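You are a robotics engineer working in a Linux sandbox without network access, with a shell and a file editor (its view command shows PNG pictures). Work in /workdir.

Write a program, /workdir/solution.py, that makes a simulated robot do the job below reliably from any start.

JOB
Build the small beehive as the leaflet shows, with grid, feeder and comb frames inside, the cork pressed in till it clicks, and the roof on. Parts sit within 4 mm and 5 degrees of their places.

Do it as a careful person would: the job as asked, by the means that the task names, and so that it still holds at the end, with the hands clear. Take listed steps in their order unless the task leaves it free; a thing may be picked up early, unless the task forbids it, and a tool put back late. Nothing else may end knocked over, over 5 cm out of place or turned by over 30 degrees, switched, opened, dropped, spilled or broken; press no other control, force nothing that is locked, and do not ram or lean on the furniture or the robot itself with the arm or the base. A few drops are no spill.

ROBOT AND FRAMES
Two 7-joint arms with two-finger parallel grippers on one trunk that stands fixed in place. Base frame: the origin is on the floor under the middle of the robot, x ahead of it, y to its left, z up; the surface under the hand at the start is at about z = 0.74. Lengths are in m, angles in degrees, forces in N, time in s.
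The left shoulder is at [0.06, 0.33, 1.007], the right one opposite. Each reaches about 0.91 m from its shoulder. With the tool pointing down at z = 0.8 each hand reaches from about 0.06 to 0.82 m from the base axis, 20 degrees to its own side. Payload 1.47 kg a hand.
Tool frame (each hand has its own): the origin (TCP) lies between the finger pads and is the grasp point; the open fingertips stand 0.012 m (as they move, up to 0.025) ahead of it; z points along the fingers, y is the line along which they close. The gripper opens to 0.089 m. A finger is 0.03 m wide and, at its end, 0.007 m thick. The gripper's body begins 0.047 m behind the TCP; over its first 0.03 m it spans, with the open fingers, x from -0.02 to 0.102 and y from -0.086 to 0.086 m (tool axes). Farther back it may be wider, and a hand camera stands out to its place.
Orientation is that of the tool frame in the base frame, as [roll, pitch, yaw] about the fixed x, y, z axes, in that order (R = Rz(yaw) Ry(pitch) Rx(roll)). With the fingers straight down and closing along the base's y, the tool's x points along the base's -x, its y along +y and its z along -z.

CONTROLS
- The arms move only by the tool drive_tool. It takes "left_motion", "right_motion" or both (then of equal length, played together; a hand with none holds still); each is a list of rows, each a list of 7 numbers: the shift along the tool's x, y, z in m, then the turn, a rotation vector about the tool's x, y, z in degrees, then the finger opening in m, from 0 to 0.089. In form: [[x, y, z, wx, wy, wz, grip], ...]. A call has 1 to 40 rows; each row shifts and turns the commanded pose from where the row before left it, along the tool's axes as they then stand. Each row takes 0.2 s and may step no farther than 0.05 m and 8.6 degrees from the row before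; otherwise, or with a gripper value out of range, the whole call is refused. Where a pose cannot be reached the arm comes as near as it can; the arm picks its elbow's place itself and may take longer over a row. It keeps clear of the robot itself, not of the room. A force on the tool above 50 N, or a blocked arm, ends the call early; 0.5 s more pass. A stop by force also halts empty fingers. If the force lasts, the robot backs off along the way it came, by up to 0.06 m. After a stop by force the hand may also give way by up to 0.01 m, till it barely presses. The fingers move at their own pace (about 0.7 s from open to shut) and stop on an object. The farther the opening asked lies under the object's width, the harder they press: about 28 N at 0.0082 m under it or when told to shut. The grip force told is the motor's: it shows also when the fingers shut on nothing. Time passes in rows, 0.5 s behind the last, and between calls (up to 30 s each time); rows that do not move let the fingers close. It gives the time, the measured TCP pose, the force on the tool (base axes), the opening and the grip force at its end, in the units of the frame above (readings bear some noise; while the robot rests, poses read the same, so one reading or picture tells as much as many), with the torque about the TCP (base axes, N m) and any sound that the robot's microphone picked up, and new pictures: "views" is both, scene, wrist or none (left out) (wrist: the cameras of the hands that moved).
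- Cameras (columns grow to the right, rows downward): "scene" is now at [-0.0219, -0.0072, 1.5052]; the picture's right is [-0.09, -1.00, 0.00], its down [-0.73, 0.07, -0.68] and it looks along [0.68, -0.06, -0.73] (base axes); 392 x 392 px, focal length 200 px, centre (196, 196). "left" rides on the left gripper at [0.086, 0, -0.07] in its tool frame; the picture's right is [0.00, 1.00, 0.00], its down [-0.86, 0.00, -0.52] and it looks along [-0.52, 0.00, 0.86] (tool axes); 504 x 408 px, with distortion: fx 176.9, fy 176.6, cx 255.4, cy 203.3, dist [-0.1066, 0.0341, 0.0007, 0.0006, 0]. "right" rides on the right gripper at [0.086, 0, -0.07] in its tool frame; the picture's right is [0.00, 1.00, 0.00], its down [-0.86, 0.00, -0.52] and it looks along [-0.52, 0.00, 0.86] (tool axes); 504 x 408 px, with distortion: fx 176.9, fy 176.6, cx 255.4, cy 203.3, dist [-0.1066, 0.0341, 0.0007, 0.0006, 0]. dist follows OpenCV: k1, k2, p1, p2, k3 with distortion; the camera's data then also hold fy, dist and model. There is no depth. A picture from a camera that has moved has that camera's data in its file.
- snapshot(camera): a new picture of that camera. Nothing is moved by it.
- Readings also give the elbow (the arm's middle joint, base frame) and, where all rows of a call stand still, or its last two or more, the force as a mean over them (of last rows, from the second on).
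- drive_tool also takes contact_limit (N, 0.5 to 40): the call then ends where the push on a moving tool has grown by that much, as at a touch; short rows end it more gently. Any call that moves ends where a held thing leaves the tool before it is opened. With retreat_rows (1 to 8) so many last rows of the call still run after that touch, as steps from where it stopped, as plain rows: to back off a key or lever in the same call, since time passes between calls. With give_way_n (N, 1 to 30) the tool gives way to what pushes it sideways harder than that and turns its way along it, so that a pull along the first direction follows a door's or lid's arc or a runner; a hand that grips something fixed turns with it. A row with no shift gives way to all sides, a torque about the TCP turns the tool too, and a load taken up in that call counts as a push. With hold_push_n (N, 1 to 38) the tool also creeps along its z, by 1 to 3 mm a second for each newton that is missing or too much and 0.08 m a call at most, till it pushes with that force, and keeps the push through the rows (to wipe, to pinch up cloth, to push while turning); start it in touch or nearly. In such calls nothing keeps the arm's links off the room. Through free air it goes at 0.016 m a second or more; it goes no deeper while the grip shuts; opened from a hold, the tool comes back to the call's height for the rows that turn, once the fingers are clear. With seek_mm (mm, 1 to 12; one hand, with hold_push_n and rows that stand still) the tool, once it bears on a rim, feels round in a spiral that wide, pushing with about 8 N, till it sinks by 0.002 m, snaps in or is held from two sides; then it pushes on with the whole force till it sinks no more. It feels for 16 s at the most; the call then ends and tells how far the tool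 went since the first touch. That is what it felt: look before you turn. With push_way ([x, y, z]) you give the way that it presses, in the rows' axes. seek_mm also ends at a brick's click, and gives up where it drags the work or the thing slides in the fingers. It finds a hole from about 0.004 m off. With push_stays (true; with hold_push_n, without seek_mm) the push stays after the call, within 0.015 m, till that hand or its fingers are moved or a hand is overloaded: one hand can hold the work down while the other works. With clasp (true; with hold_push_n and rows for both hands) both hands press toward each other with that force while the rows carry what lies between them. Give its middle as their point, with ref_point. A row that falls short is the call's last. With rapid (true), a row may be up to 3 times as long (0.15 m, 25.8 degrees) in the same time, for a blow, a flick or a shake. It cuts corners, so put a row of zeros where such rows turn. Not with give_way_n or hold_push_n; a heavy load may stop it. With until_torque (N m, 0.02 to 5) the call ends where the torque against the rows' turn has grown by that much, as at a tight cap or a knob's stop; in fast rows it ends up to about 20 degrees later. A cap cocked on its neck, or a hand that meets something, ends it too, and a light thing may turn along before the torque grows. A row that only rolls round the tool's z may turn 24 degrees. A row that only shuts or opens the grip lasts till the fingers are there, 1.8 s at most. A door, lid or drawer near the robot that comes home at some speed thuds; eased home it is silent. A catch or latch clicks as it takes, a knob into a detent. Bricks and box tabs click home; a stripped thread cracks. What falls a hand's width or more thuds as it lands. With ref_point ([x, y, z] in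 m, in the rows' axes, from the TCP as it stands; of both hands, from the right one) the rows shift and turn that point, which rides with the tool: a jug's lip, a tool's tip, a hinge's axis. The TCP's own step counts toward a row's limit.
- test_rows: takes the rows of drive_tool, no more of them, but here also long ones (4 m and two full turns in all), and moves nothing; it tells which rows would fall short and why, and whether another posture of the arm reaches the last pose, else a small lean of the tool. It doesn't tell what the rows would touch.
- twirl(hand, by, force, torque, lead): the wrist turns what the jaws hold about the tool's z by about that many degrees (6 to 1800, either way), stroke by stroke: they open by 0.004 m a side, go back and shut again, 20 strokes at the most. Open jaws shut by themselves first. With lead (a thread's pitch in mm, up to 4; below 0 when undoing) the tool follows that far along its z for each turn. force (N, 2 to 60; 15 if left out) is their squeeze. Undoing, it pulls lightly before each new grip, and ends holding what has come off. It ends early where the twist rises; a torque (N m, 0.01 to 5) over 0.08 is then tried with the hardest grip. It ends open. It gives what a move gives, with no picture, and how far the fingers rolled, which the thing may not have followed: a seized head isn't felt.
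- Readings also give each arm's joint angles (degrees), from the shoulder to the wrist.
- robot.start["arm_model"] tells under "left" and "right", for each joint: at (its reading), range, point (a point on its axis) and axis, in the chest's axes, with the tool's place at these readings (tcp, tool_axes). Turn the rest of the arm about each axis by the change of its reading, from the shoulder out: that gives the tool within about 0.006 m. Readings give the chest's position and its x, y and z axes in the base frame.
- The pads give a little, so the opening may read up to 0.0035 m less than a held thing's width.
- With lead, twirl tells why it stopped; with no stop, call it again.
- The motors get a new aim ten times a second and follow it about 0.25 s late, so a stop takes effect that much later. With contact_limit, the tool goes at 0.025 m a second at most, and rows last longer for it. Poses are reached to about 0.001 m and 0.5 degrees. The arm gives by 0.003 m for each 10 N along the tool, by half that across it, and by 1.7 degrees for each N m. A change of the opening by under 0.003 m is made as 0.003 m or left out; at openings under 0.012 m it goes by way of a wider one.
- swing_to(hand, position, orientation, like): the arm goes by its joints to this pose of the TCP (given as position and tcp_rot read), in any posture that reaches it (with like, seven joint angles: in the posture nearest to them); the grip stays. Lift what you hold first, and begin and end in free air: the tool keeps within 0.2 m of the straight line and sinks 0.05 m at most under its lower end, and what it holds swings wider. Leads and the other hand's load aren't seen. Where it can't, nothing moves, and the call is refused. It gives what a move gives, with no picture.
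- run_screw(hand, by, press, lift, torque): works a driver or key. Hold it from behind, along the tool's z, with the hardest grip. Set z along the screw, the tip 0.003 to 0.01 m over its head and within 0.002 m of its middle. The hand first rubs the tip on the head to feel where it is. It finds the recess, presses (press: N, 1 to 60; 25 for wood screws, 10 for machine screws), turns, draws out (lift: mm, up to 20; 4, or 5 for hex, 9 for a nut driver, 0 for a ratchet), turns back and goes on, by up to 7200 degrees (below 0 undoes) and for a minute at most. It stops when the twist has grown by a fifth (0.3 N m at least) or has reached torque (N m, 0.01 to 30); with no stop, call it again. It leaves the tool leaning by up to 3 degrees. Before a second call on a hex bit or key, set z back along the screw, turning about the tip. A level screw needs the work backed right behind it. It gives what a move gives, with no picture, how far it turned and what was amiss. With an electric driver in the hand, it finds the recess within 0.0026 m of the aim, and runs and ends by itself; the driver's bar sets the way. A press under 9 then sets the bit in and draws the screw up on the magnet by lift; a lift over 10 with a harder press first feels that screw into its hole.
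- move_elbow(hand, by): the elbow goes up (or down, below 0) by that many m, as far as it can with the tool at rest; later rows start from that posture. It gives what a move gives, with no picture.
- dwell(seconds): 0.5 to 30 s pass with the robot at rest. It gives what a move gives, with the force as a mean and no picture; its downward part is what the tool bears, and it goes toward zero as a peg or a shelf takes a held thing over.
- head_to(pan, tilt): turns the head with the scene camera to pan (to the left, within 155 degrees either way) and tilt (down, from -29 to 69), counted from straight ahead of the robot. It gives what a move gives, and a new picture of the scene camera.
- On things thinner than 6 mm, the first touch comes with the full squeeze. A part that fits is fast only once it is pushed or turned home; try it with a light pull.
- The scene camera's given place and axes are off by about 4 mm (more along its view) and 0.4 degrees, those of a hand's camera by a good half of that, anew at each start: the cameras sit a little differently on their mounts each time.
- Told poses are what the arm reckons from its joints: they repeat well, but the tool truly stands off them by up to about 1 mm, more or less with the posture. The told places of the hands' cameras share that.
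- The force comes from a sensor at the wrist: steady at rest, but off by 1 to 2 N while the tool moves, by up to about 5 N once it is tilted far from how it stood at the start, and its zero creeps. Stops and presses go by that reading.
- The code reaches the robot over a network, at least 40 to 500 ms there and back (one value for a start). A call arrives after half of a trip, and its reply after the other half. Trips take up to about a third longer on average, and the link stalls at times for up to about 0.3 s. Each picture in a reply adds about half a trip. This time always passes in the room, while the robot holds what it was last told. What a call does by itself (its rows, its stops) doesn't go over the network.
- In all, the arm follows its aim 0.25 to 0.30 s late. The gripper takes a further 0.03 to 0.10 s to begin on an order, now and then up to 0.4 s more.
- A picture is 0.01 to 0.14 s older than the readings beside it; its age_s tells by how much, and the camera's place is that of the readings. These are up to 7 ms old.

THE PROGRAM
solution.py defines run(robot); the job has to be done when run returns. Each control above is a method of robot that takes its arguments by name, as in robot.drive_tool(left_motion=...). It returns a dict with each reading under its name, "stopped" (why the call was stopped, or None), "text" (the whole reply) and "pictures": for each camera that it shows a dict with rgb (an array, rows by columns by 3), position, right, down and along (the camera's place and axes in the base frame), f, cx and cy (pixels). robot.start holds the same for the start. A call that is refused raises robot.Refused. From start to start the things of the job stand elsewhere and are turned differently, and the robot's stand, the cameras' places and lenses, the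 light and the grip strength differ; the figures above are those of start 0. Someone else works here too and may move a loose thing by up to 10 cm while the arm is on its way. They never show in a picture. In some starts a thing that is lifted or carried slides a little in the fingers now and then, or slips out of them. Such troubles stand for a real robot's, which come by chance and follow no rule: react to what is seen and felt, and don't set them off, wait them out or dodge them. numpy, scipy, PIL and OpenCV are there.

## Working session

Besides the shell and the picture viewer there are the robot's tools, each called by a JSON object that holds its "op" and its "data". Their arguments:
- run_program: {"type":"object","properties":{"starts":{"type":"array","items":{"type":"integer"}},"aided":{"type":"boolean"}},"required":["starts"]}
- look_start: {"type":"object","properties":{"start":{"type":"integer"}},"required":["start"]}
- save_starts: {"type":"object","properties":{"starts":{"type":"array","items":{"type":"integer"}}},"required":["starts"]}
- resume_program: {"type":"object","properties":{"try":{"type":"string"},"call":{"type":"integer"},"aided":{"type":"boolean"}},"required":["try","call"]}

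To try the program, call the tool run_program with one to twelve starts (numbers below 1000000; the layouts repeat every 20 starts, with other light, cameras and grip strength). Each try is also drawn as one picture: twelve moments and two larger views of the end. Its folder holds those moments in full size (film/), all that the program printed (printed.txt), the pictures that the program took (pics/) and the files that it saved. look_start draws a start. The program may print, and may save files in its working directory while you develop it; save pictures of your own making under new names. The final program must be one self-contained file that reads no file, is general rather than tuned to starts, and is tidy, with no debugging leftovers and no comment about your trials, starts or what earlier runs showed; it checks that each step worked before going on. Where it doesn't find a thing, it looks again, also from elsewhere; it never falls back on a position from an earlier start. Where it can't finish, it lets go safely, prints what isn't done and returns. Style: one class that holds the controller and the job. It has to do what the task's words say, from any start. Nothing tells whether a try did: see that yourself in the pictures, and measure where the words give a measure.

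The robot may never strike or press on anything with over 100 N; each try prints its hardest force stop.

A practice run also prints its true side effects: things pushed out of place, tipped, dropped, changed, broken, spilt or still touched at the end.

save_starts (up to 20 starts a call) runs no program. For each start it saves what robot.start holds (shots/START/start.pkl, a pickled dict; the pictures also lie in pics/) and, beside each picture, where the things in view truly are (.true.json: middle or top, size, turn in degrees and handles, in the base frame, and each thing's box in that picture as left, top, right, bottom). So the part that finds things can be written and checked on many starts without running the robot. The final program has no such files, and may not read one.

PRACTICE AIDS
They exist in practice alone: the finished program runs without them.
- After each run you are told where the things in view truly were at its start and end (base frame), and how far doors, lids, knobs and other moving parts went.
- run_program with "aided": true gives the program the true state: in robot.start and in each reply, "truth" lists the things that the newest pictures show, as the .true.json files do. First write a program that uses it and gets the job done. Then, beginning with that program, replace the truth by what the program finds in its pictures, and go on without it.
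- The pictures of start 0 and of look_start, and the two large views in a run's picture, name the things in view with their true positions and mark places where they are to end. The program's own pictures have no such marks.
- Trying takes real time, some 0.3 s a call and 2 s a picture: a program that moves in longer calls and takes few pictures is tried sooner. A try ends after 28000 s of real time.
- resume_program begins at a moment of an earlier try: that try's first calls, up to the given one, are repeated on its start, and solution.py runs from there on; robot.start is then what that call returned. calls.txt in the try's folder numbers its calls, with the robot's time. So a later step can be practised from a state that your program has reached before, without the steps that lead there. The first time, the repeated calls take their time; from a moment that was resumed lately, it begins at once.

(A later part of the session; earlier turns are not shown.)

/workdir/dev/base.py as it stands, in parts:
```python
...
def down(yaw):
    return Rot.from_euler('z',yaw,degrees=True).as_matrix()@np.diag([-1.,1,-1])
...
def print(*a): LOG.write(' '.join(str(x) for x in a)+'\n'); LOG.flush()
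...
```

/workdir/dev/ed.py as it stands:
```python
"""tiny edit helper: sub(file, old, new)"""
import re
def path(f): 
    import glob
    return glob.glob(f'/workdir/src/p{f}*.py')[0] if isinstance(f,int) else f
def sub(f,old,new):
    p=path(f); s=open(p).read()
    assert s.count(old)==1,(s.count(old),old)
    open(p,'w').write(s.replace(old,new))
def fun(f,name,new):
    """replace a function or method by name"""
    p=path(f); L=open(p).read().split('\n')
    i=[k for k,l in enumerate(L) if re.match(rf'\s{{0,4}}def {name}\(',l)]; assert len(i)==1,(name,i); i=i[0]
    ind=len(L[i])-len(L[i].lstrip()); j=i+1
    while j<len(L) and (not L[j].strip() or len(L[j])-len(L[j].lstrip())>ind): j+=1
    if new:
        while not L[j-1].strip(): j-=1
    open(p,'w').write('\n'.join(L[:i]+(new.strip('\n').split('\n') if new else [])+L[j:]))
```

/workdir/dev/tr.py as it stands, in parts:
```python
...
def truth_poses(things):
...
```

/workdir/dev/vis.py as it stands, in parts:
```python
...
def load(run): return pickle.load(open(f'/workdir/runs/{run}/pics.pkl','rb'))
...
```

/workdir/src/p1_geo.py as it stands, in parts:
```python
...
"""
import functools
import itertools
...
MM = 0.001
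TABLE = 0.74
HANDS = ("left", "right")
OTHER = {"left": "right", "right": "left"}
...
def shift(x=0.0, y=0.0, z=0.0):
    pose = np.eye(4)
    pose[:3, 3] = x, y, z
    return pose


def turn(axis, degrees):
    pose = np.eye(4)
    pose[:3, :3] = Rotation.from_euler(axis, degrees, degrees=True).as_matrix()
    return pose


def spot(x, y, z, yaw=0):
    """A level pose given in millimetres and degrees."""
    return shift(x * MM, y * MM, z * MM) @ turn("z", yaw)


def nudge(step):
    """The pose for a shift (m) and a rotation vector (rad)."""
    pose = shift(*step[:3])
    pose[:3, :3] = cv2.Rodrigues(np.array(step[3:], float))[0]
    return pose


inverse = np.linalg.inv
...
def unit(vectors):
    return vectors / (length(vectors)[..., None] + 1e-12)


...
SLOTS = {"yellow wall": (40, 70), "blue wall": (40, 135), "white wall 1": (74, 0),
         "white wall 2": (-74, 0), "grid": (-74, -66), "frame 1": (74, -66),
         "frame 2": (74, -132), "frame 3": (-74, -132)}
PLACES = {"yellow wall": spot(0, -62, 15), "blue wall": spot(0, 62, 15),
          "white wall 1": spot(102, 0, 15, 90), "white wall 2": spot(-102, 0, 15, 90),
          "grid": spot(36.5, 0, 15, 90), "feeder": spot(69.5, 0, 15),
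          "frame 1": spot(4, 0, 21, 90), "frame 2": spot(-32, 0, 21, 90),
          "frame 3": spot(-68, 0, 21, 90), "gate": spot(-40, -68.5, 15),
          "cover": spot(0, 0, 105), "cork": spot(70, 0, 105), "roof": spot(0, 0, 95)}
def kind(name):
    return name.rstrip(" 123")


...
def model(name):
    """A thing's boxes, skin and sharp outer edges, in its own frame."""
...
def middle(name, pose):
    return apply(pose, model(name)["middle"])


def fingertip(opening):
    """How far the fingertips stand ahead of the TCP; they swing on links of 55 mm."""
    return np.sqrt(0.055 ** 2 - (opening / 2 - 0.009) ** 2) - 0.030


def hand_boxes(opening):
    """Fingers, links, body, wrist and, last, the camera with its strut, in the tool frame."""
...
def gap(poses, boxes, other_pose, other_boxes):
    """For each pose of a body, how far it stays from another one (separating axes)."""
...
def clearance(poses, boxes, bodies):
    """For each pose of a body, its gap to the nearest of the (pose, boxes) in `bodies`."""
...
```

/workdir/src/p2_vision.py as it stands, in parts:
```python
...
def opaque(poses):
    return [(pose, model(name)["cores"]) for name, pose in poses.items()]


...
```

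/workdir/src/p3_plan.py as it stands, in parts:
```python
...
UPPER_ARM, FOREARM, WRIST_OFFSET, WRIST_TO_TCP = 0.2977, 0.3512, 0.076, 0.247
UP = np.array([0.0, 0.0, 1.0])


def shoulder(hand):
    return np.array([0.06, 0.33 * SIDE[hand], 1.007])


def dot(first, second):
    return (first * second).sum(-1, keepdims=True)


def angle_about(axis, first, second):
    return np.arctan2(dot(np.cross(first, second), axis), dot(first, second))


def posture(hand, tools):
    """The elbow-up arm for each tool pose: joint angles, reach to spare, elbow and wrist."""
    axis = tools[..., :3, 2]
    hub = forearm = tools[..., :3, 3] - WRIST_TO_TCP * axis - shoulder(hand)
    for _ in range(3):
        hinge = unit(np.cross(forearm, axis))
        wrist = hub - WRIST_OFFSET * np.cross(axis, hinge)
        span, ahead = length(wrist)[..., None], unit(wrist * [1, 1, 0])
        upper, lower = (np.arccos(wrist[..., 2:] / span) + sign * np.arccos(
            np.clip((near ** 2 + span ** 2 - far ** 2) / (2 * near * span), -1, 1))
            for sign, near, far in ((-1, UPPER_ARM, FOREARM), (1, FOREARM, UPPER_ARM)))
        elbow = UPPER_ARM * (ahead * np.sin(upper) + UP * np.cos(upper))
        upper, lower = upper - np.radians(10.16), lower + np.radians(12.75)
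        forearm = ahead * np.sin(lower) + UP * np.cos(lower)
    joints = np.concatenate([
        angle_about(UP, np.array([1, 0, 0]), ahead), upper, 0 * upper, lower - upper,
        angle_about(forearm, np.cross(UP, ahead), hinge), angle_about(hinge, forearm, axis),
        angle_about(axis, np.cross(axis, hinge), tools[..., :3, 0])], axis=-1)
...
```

```bash
cd /workdir && export OMP_NUM_THREADS=1 OPENBLAS_NUM_THREADS=1 && python3 - <<'E'
import sys; sys.path.insert(0,'dev')
from ed import *
sub(3,'UP = np.array([0.0, 0.0, 1.0])\n','''UP = np.array([0.0, 0.0, 1.0])
REACH_MARGIN = 0.006
CRUISE = 1.06
TABLE_TOP = shift(z=TABLE), np.array([[[0.0, 1.3], [-1.0, 1.0], [-0.1, 0.0]]])

# Where each part may be held: the middle of the grip, the way the fingers close (degrees about
# the part's z, from its y), the width there and how far the fingertips go past that middle.
HOLDS = {
    "yellow wall": [((x, 0, 76), 0, 8, 14) for x in (-70, -45, -20, 0, 65)],
    "blue wall": [((x, 0, 76), 0, 8, 14) for x in (-70, -45, -20, 0, 65)],
    "white wall": [((x, 0, 76), 0, 8, 14) for x in (-36, -18, 0, 18, 36)],
    "grid": [((x, 0, 76), 0, 6, 14) for x in (-36, -18, 0, 18, 36)],
    "frame": [((x, 0, 78), 0, 16, 11) for x in (-44, -22, 0, 22, 44)],
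    "feeder": [((0, 0, 74), 0, 8, 9)],
    "gate": [((0, y, 57), 90, 18, 8) for y in (-15, -19, -23)]
    + [((0, 0, z), 90, 44, depth) for z, depth in ((22, 4), (32, 7), (42, 8))]
    + [((x, 0, z), 0, 3.6, 9) for x in (-12, 12) for z in (14, 28)],
    "cover": [((0, 0, 18), way, 22, depth) for way in (0, 90) for depth in (7.5, 4)],
    "cork": [((0, 0, 17), way, 29, 6) for way in range(0, 180, 30)],
    "roof": [((0, 0, 61), 0, 18, depth) for depth in (8, 4)],
}
# The turns about its upright axis that leave a part as it is.
TWINS = {"white wall": (0, 180), "grid": (0, 180), "frame": (0, 180), "feeder": (0, 180),
         "roof": (0, 180), "cork": range(0, 360, 60)}
# How high over its place a part meets each narrow opening on its way down.
ENTRIES = {"yellow wall": [120], "blue wall": [120], "white wall": [120], "grid": [90],
           "feeder": [90], "frame": [84, 10], "gate": [40], "cover": [30], "cork": [8],
           "roof": [42]}

Grip = collections.namedtuple("Grip", "hand pose width lean")
Plan = collections.namedtuple("Plan", "cost grips place")
''')
sub(1,'import functools','import collections\nimport functools')
E
cat >> src/p3_plan.py <<'E'


def strain(hand, tools):
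    """How awkward each tool pose is for the arm; infinite where it is out of reach."""
    arm = posture(hand, tools)
    _, _, _, elbow, twist, bend, roll = np.abs(np.moveaxis(arm["joints"], -1, 0))
    cost = (np.maximum(0.03 - arm["spare"], 0) * 15 + np.maximum(roll - 150, 0) / 25
            + np.maximum(30 - bend, 0) / 20)
    possible = ((arm["spare"] > REACH_MARGIN) & (elbow < 160) & (twist < 130) & (bend > 10)
                & (bend < 150) & (roll < 173))
    return np.where(possible, cost, np.inf)


def tilt(poses):
    """The angle of each tool pose from straight down, in degrees."""
    return np.degrees(np.arccos(np.clip(-poses[..., 2, 2], -1, 1)))


def climb(hand, tools, count=12):
    """The way from each tool pose up to cruising height, drawn in where the arm is too short."""
    rise = np.maximum(CRUISE - tools[..., 2, 3], 0)
    poses = np.repeat(tools[None], count + 1, axis=0)
    poses[..., 2, 3] += np.multiply.outer(np.linspace(0, 1, count + 1) ** 1.3, rise)
    for _ in range(4):
        arm = posture(hand, poses[1:])
        outward = unit((arm["wrist"] - shoulder(hand)) * [1, 1, 0])
        poses[1:, ..., :3, 3] -= outward * np.maximum(REACH_MARGIN - arm["spare"], 0)[..., None]
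    return poses


def hover(name, place):
    """Where a part waits over its place; the gate keeps off the wall that it runs on."""
    return place @ spot(0, -5 * (name == "gate"), ENTRIES[kind(name)][0] + 8)


@functools.lru_cache(None)
def grip_choices(name):
    """Tool poses in a part's frame that hold it, with their widths and costs."""
    poses, widths, costs = [], [], []
    for point, way, width, depth in HOLDS[name]:
        tools = np.array([spot(*point, way + flip) @ turn("y", angle)
                          @ shift(z=depth * MM - fingertip(width * MM))
                          for flip in (0, 180) for angle in np.arange(0, 360, 7.5)])
        tools = tools[gap(tools, hand_boxes((width + 3) * MM), np.eye(4),
                          model(name)["cores"]) > 1 * MM]
        poses.extend(tools)
        widths.extend([width * MM] * len(tools))
        costs.extend([(point[0] / 60) ** 2 - depth / 20] * len(tools))
    return np.array(poses), np.array(widths), np.array(costs) - min(costs)


def access(hand, name, pose, bodies, start, lean=0):
    """For each grip, the cost of holding a part at `pose`, of moving it straight between there
    and `start`, and of climbing from `start`."""
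    grips, widths, costs = grip_choices(kind(name))
    tools, starts = (at @ grips @ turn("x", lean) for at in (pose, start))
    costs = costs + (tilt(tools) / 30) ** 2 + abs(lean) + np.maximum(strain(hand, tools),
                                                                     strain(hand, starts))
    costs[tilt(tools) > 62] = np.inf
    for width in set(widths[costs < np.inf]):
        chosen = (costs < np.inf) & (widths == width)
        way = climb(hand, starts[chosen], 6)
        hand_room = clearance(np.concatenate([tools[None, chosen], way[:4]]),
                              hand_boxes(width + 6 * MM), bodies + [TABLE_TOP])
        hand_room = hand_room.reshape(5, -1).min(0)
        part_room = clearance(way[1:5] @ inverse(grips[chosen]), model(name)["cores"], bodies)
        costs[chosen] += np.where((hand_room > 1 * MM) & (part_room.reshape(4, -1).min(0) > 0),
                                  np.maximum(1 - hand_room / (8 * MM), 0), np.inf)
    return costs


def plan_move(name, poses, place):
    """The easiest way to bring a part to `place` on the hive, with one hand or with both."""
    bodies = opaque({other: pose for other, pose in poses.items() if other != name})
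    grips, widths, _ = grip_choices(kind(name))
    leans, picks, puts = (0, 3, -3), {}, {}
    places = [place @ turn("z", twin) for twin in TWINS.get(kind(name), [0])]
    for hand in HANDS:
        picks[hand] = np.array([access(hand, name, poses[name], bodies,
                                       shift(z=0.015) @ poses[name], lean) for lean in leans])
        puts[hand] = np.array([access(hand, name, poses["hive"] @ twin, bodies,
                                      poses["hive"] @ hover(name, twin)) for twin in places])

    def plan(cost, *legs):
        lean = leans[picks[legs[0][0]][:, legs[0][1]].argmin()]
        return Plan(cost, [Grip(hand, grips[index], widths[index], 0 if leg else lean)
                           for leg, (hand, index) in enumerate(legs)],
                    places[puts[legs[-1][0]][:, legs[-1][1]].argmin()])

    best = Plan(np.inf, [], place)
    for hand in HANDS:
        costs = picks[hand].min(0) + puts[hand].min(0)
        if costs.min() < best.cost:
            best = plan(costs.min(), (hand, costs.argmin()))
    apart = np.degrees(np.arccos(np.clip(grips[:, :3, 2] @ grips[:, :3, 2].T, -1, 1)))
    for hand in HANDS:
        costs = picks[hand].min(0)[:, None] + puts[OTHER[hand]].min(0) + 4
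        costs[(apart < 30) | (apart > 150)] = np.inf
        for first, second in zip(*np.unravel_index(np.argsort(costs, None)[:3000], costs.shape)):
            if costs[first, second] >= best.cost:
                break
            room = gap(grips[first], hand_boxes(widths[first] + 0.012),
                       grips[second], hand_boxes(widths[second] + 0.012))[0]
            if room > 3 * MM:
                best = plan(costs[first, second], (hand, first), (OTHER[hand], second))
    return best


def meeting(giver, taker):
    """Where a part is held for a hand-over: each hand points in and down from its own side."""
    axes = {grip.hand: grip.pose[:3, 2] for grip in (giver, taker)}
    left, up = unit(axes["right"] - axes["left"]), -unit(axes["right"] + axes["left"])
    pose = shift(0.42, 0, CRUISE - 0.01)
    pose[:3, :3] = [np.cross(left, up), left, up]
    return pose @ shift(*-giver.pose[:3, 3])
E
cd dev && cat > t4.py <<'E'
from tr import *
GATES={4:([799.7,185.1,755.2],[-85.2,-89.3,-115.4]),9:([691.8,347.4,754.2],[-79.3,-84.6,-109.1]),11:([729.6,61.5,752.7],[103.5,-12.2,-92.5]),19:([640.4,221.4,744.5],[66.5,-3,-9.7])}
def world(s):
    th=sum([json.load(open(f'/workdir/shots/{s}/pics/000_{c}.true.json'))['things'] for c in('scene','right','left')],[])
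    T=truth_poses(th); T['rack']=T['grid']@inverse(spot(-74,-66,15)); T['rack'][2,3]=TABLE
    T.update({k:T['rack']@spot(*v,15) for k,v in SLOTS.items()})
    if s in GATES: T['gate']=nudge([*np.array(GATES[s][0])*MM,*np.radians(GATES[s][1])])@shift(*-model('gate')['middle'])
    return T
if __name__=='__main__':
  for s in map(int,sys.argv[1:]):
    T=world(s); t0=time.time(); line=f'{s}: '; left=list(PLACES)
    if s==2: T['hive']=shift(-0.04)@T['hive']
    for slot,place in PLACES.items():
        c=[n for n in left if kind(n)==kind(slot) and n in T]
        if not c: continue
        pl={n:plan_move(n,T,place) for n in c}; n=min(pl,key=lambda n:pl[n].cost); p=pl[n]; left.remove(n)
        line+=f'{n[:2]}{n[-1]} {p.cost:.1f} '+'>'.join(f'{g.hand[0]}{tilt(at@g.pose):.0f}'+(f'w{g.width*1000:.0f}' if n=='gate' else '')+('L' if g.lean else '') for g,at in zip(p.grips,(T[n],T['hive']@p.place)))+'|'
        T[n]=T['hive']@p.place
    print(line,round(time.time()-t0),flush=True)
E
(python3 t4.py 10 11 12 13 14 15 16 17 18 19 > /tmp/o1 &  python3 t4.py 0 1 2 3 4 5 6 7 8 9; wait; cat /tmp/o1)
```

```text
0: yel 0.6 r15|bll 0.0 l0|wh1 0.0 l0|wh2 0.6 l15|grd 0.0 l0|fer 0.1 l8|fr1 0.3 r0|fr2 0.5 r0|fr3 0.8 l8|gae 4.5 l2w44>r15w18|cor 0.2 r0|cok 0.6 l0|rof 0.0 r0| 7
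1: yel 0.0 l0|bll 0.8 l15|wh1 0.0 r0|wh2 0.0 l0|grd 0.0 l0|fer 0.1 r8|fr1 0.3 l0|fr2 0.5 l0|fr3 0.5 l0|cor 0.2 r0|cok 0.7 l0|rof 0.0 r0| 8
2: yel 0.4 l8|bll inf |wh1 1.3 r15|wh2 0.3 l8|grd 1.3 l15|fer 0.1 r8|fr2 0.4 r8|fr1 0.8 r8|fr3 0.9 l8|gae inf |cor 0.1 r0|cok 0.6 r0|rof 0.1 r8| 7
3: yel 0.0 l0|bll 0.0 r0|wh1 0.0 r0|wh2 0.0 l0|grd 0.0 r0|fer 0.8 l15|fr1 0.3 r0|fr2 0.5 r0|fr3 0.5 l0|cor 0.3 r0|cok 0.9 r8|rof 0.0 r0| 8
4: yel 0.3 l8|bll 0.3 l0|wh1 0.4 r8|wh2 0.0 l0|grd 0.2 l8|fer 0.1 r8|fr1 0.3 r0|fr2 0.5 l0|fr3 0.5 l0|gae 6.5 l40w4>r15w18|cor 0.1 r0|cok 1.6 r8|rof 0.0 r0| 8
5: yel 0.0 r0|bll 0.0 r0|wh1 0.0 r0|wh2 0.0 l0|grd 0.0 r0|fer 0.1 r8|fr1 0.3 r0|fr2 0.5 r0|fr3 0.5 r0|cor 0.2 r0|cok inf |rof 0.0 r0| 7
6: yel 0.0 l0|bll 0.1 l8|wh1 0.0 r0|wh2 0.0 l0|grd 0.0 l0|fer 0.1 l8|fr1 0.3 l0|fr2 0.5 l0|fr3 0.6 r0|gae 4.5 l2w44>r15w18|cor 0.2 r0|cok 0.6 l0|rof 0.0 r0| 8
7: yel 0.0 r0|bll 0.0 r0|wh1 0.0 r0|wh2 0.0 r0|grd 0.0 r0|fer 0.1 r8|fr1 0.3 r0|fr2 0.5 r0|fr3 0.5 r0|gae 7.8 l47w44>r15w18|cor 0.5 r8|cok 0.7 l0|rof 0.0 r0| 8
8: yel 0.7 r15|bll 0.5 l8|wh1 0.0 r0|wh2 0.9 r15|grd 0.1 r8|fer 0.1 r8|fr1 0.3 r0|fr2 0.5 r0|fr3 0.5 r0|gae inf |cor 0.0 r0|cok 0.7 r0|rof 0.0 r0| 7
9: yel 0.0 l0|bll 0.0 l0|wh1 0.0 l0|wh2 0.0 l0|grd 0.0 l0|fer 0.1 l8|fr1 0.3 l0|fr2 0.5 r0|fr3 0.5 l0|gae 5.5 l33w4>r15w18|cor 0.3 r0|cok 0.6 r0|rof 0.0 r0| 8
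10: yel 0.0 l0|bll 0.3 l8|wh1 0.1 l8|wh2 0.0 l0|grd 0.0 l0|fer 0.1 l8|fr1 0.3 l0|fr2 0.5 l0|fr3 1.0 r15|gae 4.6 l13w44>r15w18|cor 0.0 l0|cok 0.6 r0|rof 0.0 r0| 7
11: yel 5.8 l23>r8|bll 0.1 l8|wh1 0.1 r0|wh2 5.0 r23L|grd 0.2 l8|fer 0.1 r8|fr1 0.3 r0|fr2 0.5 r0|fr3 0.6 r8|gae inf |cor 0.1 r0|cok 0.9 l8|rof 0.0 r0| 8
12: yel 0.5 l15|bll 1.5 l23|wh1 0.0 l0|wh2 5.6 l23>r15|grd 0.6 l8|fer 0.1 r7|fr1 0.3 r0|fr2 0.5 r0|fr3 0.9 r8|gae inf |cor 0.1 r0|cok 0.6 l0|rof 0.0 r0| 7
13: yel 0.0 l0|bll 1.7 l23|wh1 0.8 r15|wh2 0.0 l0|grd 0.5 l8|fer 0.1 r8|fr2 0.3 r0|fr1 0.6 r0|fr3 0.5 l0|cor 0.1 r0|cok 0.9 r0|rof 0.0 r0| 6
14: yel 0.4 l8|bll 6.2 l23>r8|wh1 0.0 r0|wh2 0.3 l8|grd 0.6 r8|fer 0.1 r8|fr1 0.3 r0|fr2 0.5 r0|fr3 0.6 r8|gae 4.3 l2w44>r15w18|cor 0.1 r0|cok 0.6 r0|rof 0.0 r0| 7
15: yel 0.0 r0|bll 0.0 l0|wh1 0.0 l0|wh2 0.3 r8|grd 0.0 l0|fer 0.1 l8|fr1 0.3 l0|fr2 0.5 l0|fr3 0.5 r0|gae 4.3 l2w44>r15w18|cor 0.5 r8|cok 0.8 l0|rof 0.0 r0| 8
16: yel 0.0 l0|bll 0.0 l0|wh1 0.0 l0|wh2 0.0 l0|grd 0.0 l0|fer 0.1 l8|fr1 0.3 l0|fr2 0.5 l0|fr3 0.6 r8|gae 4.3 l6w44>r15w18|cor 0.5 r8|cok 0.6 l0|rof 0.0 r0| 9
17: yel 0.0 l0|bll 0.4 r8|wh1 0.0 r0|wh2 0.0 l0|grd 0.0 r0|fer 0.1 r8|fr1 0.3 l0|fr2 0.5 l0|fr3 0.5 r0|gae 4.9 l0w44>r15w18|cor 0.3 r0|cok 0.8 r0|rof 0.0 r0| 9
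18: yel 0.0 r0|bll 0.0 l0|wh1 0.0 l0|wh2 0.2 r8|grd 0.0 r0|fer 0.1 r8|fr1 0.3 r0|fr2 0.5 r0|fr3 0.5 r0|gae 4.7 l2w44>r15w18|cor 0.3 r0|cok 0.6 l0|rof 0.0 r0| 9
19: yel 0.0 l0|bll 0.0 l0|wh1 0.0 l0|wh2 0.0 l0|grd 0.0 l0|fer 0.1 l8|fr1 0.3 l0|fr2 0.5 r0|fr3 0.7 r8|gae inf |cor 0.5 r8|cok 0.6 r0|rof 0.0 r0| 9
```

```bash
cd /workdir/dev && export OMP_NUM_THREADS=1 OPENBLAS_NUM_THREADS=1 && cat > t5.py <<'E'
from t4 import *
def why(T,n,place=None):
    place=PLACES[n] if place is None else place
    B=opaque({k:v for k,v in T.items() if k!=n}); G,W,_=grip_choices(kind(n))
    for h in HANDS:
        a=np.min([access(h,n,T[n],B,shift(z=.015)@T[n],l) for l in(0,3,-3)],0); b=access(h,n,T['hive']@place,B,T['hive']@hover(n,place))
        print('  ',h,'pick',{round(w*1000):round(a[W==w].min(),1) for w in set(W)},'put',round(b.min(),1))
    print('   near',{k:round(float(clearance(T[n],model(n)['cores'],opaque({k:v}))[0])*1000) for k,v in T.items() if k!=n and clearance(T[n],model(n)['cores'],opaque({k:v}))[0]<0.04},p6(T[n]))
if __name__=='__main__':
  for s,n in ((2,'blue wall'),(2,'gate'),(5,'cork'),(8,'gate'),(11,'gate'),(12,'gate'),(19,'gate')):
    T=world(s)
    if s==2: T['hive']=shift(-0.04)@T['hive']
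    for k in PLACES:
        if k==n: break
        T[k]=T['hive']@PLACES[k]
    print(s,n); why(T,n)
E
python3 t5.py | sed 's/np.float64//g'
```

```text
2 blue wall
   left pick {8: (inf)} put inf
   right pick {8: (inf)} put 1.8
   near {'rack': 0} [790.6 183.3 755.   -0.   -0.  -94. ]
2 gate
   left pick {18: (inf), 4: (inf), 44: (inf)} put 0.3
   right pick {18: (inf), 4: (inf), 44: (inf)} put 0.3
   near {'rack': 0} [472.4 256.2 740.8  66.   -2.3  -3.5]
5 cork
   left pick {29: (0.0)} put inf
   right pick {29: (0.3)} put 0.6
   near {} [ 333. -306.  740.   -0.   -0. -129.]
8 gate
   left pick {18: (inf), 4: (inf), 44: (0.0)} put inf
   right pick {18: (inf), 4: (inf), 44: (inf)} put inf
   near {'rack': 39} [684.3 414.9 740.8  58.2 -37.8 -58.2]
11 gate
   left pick {18: (inf), 4: (2.1), 44: (inf)} put inf
   right pick {18: (inf), 4: (3.0), 44: (inf)} put inf
   near {'hive': 31, 'white wall 1': 40, 'rack': 4} [763.3  66.6 758.1 103.5 -12.2 -92.5]
12 gate
   left pick {18: (inf), 4: (inf), 44: (inf)} put inf
   right pick {18: (inf), 4: (inf), 44: (inf)} put inf
   near {'rack': 2} [620.1 445.4 740.8  56.2  42.3  65.2]
19 gate
   left pick {18: (inf), 4: (inf), 44: (inf)} put 0.4
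   right pick {18: (inf), 4: (inf), 44: (inf)} put 0.3
   near {'rack': 4, 'leaflet': 25} [645.7 255.3 740.6  66.5  -3.   -9.7]
```

```bash
cd /workdir/dev && export OMP_NUM_THREADS=1 OPENBLAS_NUM_THREADS=1 && python3 - <<'E'
from ed import *
sub(3,'''    "gate": [((0, y, 57), 90, 18, 8) for y in (-15, -19, -23)]
    + [((0, 0, z), 90, 44, depth) for z, depth in ((22, 4), (32, 7), (42, 8))]
''','''    "gate": [((0, y, 57), 90, 18, depth) for y, depth in ((-15, 8), (-19, 7), (-22, 5))]
    + [((0, 0, z), 90, 44, depth) for z in (24, 33, 42, 49, 55) for depth in (3, 5, 8)]
''')
sub(3,'''"cork": [((0, 0, 17), way, 29, 6) for way in range(0, 180, 30)],''','''"cork": [((0, 0, 17), way, 29, depth) for way in range(0, 180, 30) for depth in (5, 2)],''')
sub(3,'''for depth in (8, 4)],
}''','''for depth in (8, 4)],
    "hive": [((x, y, 124), 0, 26, 10) for x in (-102, 102) for y in (-62, 62)],
    "rack": [((-110, 92, 52), 0, 12, 12)],
}''')
sub(3,'(elbow < 160)','(elbow < 170)')
sub('t4.py',"    if s==2: T['hive']=shift(-0.04)@T['hive']","    if s==2: T.update({k:shift(-0.035)@T[k] for k in ['hive','rack','gate',*SLOTS]})")
E
(python3 t4.py  11 12 19 > /tmp/o1 &  python3 t4.py 2 5 8 ; wait; cat /tmp/o1)
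```

```text
2: yel 0.5 l8|bll 9.1 l30>r38|wh1 0.6 r8|wh2 0.3 l8|grd 1.7 l23|fer 0.2 r8|fr1 0.4 r8|fr2 0.6 r8|fr3 1.0 l8|gae 5.3 r2w44>l15w18|cor 0.1 r0|cok 0.4 r0|rof 0.2 r8| 8
5: yel 0.0 r0|bll 0.0 r0|wh1 0.0 r0|wh2 0.0 l0|grd 0.0 r0|fer 0.1 r8|fr1 0.3 r0|fr2 0.5 r0|fr3 0.5 l0|cor 0.2 r0|cok 0.6 r0|rof 0.0 r0| 6
8: yel 0.7 r15|bll 0.5 l8|wh1 0.0 r0|wh2 0.9 r15|grd 0.1 r8|fer 0.1 r8|fr1 0.3 r0|fr2 0.5 r0|fr3 0.5 r0|gae 4.9 l2w44>r0w18|cor 0.0 r0|cok 0.5 r0|rof 0.0 r0| 7
11: yel 5.8 l23>r8|bll 0.1 l8|wh1 0.1 r0|wh2 5.0 r23L|grd 0.2 l8|fer 0.1 r8|fr1 0.3 r0|fr2 0.5 r0|fr3 0.6 r8|gae 7.0 l36w4>r0w18|cor 0.1 r0|cok 0.7 l8|rof 0.0 r0| 9
12: yel 0.5 l15|bll 1.5 l23|wh1 0.0 l0|wh2 5.6 l23>r15|grd 0.6 l8|fer 0.1 r7|fr1 0.3 r0|fr2 0.5 r0|fr3 0.9 r8|gae 6.7 l16w44>r0w18|cor 0.1 r0|cok 0.4 l0|rof 0.0 r0| 8
19: yel 0.0 l0|bll 0.0 l0|wh1 0.0 l0|wh2 0.0 l0|grd 0.0 l0|fer 0.1 l8|fr1 0.3 l0|fr2 0.5 l0|fr3 0.5 l0|gae 5.2 l9w44>r8w18|cor 0.3 r0|cok 0.4 r0|rof 0.0 r0| 10
```

```bash
cd /workdir && df -h . | tail -1 && du -sh runs/007_start4 && ls runs/007_start4/pics runs/007_start4/film | head -50 | tr '\n' ' ' && head -8 runs/007_start4/calls.txt | cut -c1-150 && cat runs/007_start4/pics/*left.json | head -c 600; rm dev/shots.pkl
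```

```text
/dev/vda        252G  1.8G   80G   3% /
12M	runs/007_start4
runs/007_start4/film: 00_0s.png 01_10s.png 02_10s.png 03_11s.png 04_18s.png 05_18s.png 06_26s.png 07_26s.png 08_33s.png 09_42s.png 10_42s.png 11_42s.png  runs/007_start4/pics: 000_left.json 000_left.png 000_right.json 000_right.png 000_scene.json 000_scene.png 004_scene.json 004_scene.png 006_left.json 006_left.png 008_left.json 008_left.png 011_left.json 011_left.png 013_left.json 013_left.png 017_right.json 017_right.png 019_right.json 019_right.png 022_right.json 022_right.png 024_right.json 024_right.png 1 4.8 s swing_to
2 9.5 s swing_to
3 10.7 s head_to
4 12.6 s swing_to
5 12.6 s snapshot
6 15.0 s swing_to
7 15.1 s snapshot
8 17.8 s swing_to
{"position": [0.2694, 0.1678, 1.174], "right": [-0.0002, 1.0, -0.0003], "down": [0.8565, 0.0003, 0.5162], "along": [0.5162, -0.0001, -0.8565], "f": 176.9, "cx": 255.4, "cy": 203.3, "fy": 176.6, "dist": [-0.1066, 0.0341, 0.0007, 0.0006, 0], "model": "radial", "age_s": 0.041}{"position": [0.3412, 0.481, 1.0694], "right": [0.7074, 0.7068, -0.0026], "down": [0.6072, -0.6058, 0.5141], "along": [0.3618, -0.3652, -0.8578], "f": 176.9, "cx": 255.4, "cy": 203.3, "fy": 176.6, "dist": [-0.1066, 0.0341, 0.0007, 0.0006, 0], "model": "radial", "age_s": 0.034}{"position": [0.6625, 0.4209, 1.0692], "right": [
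```

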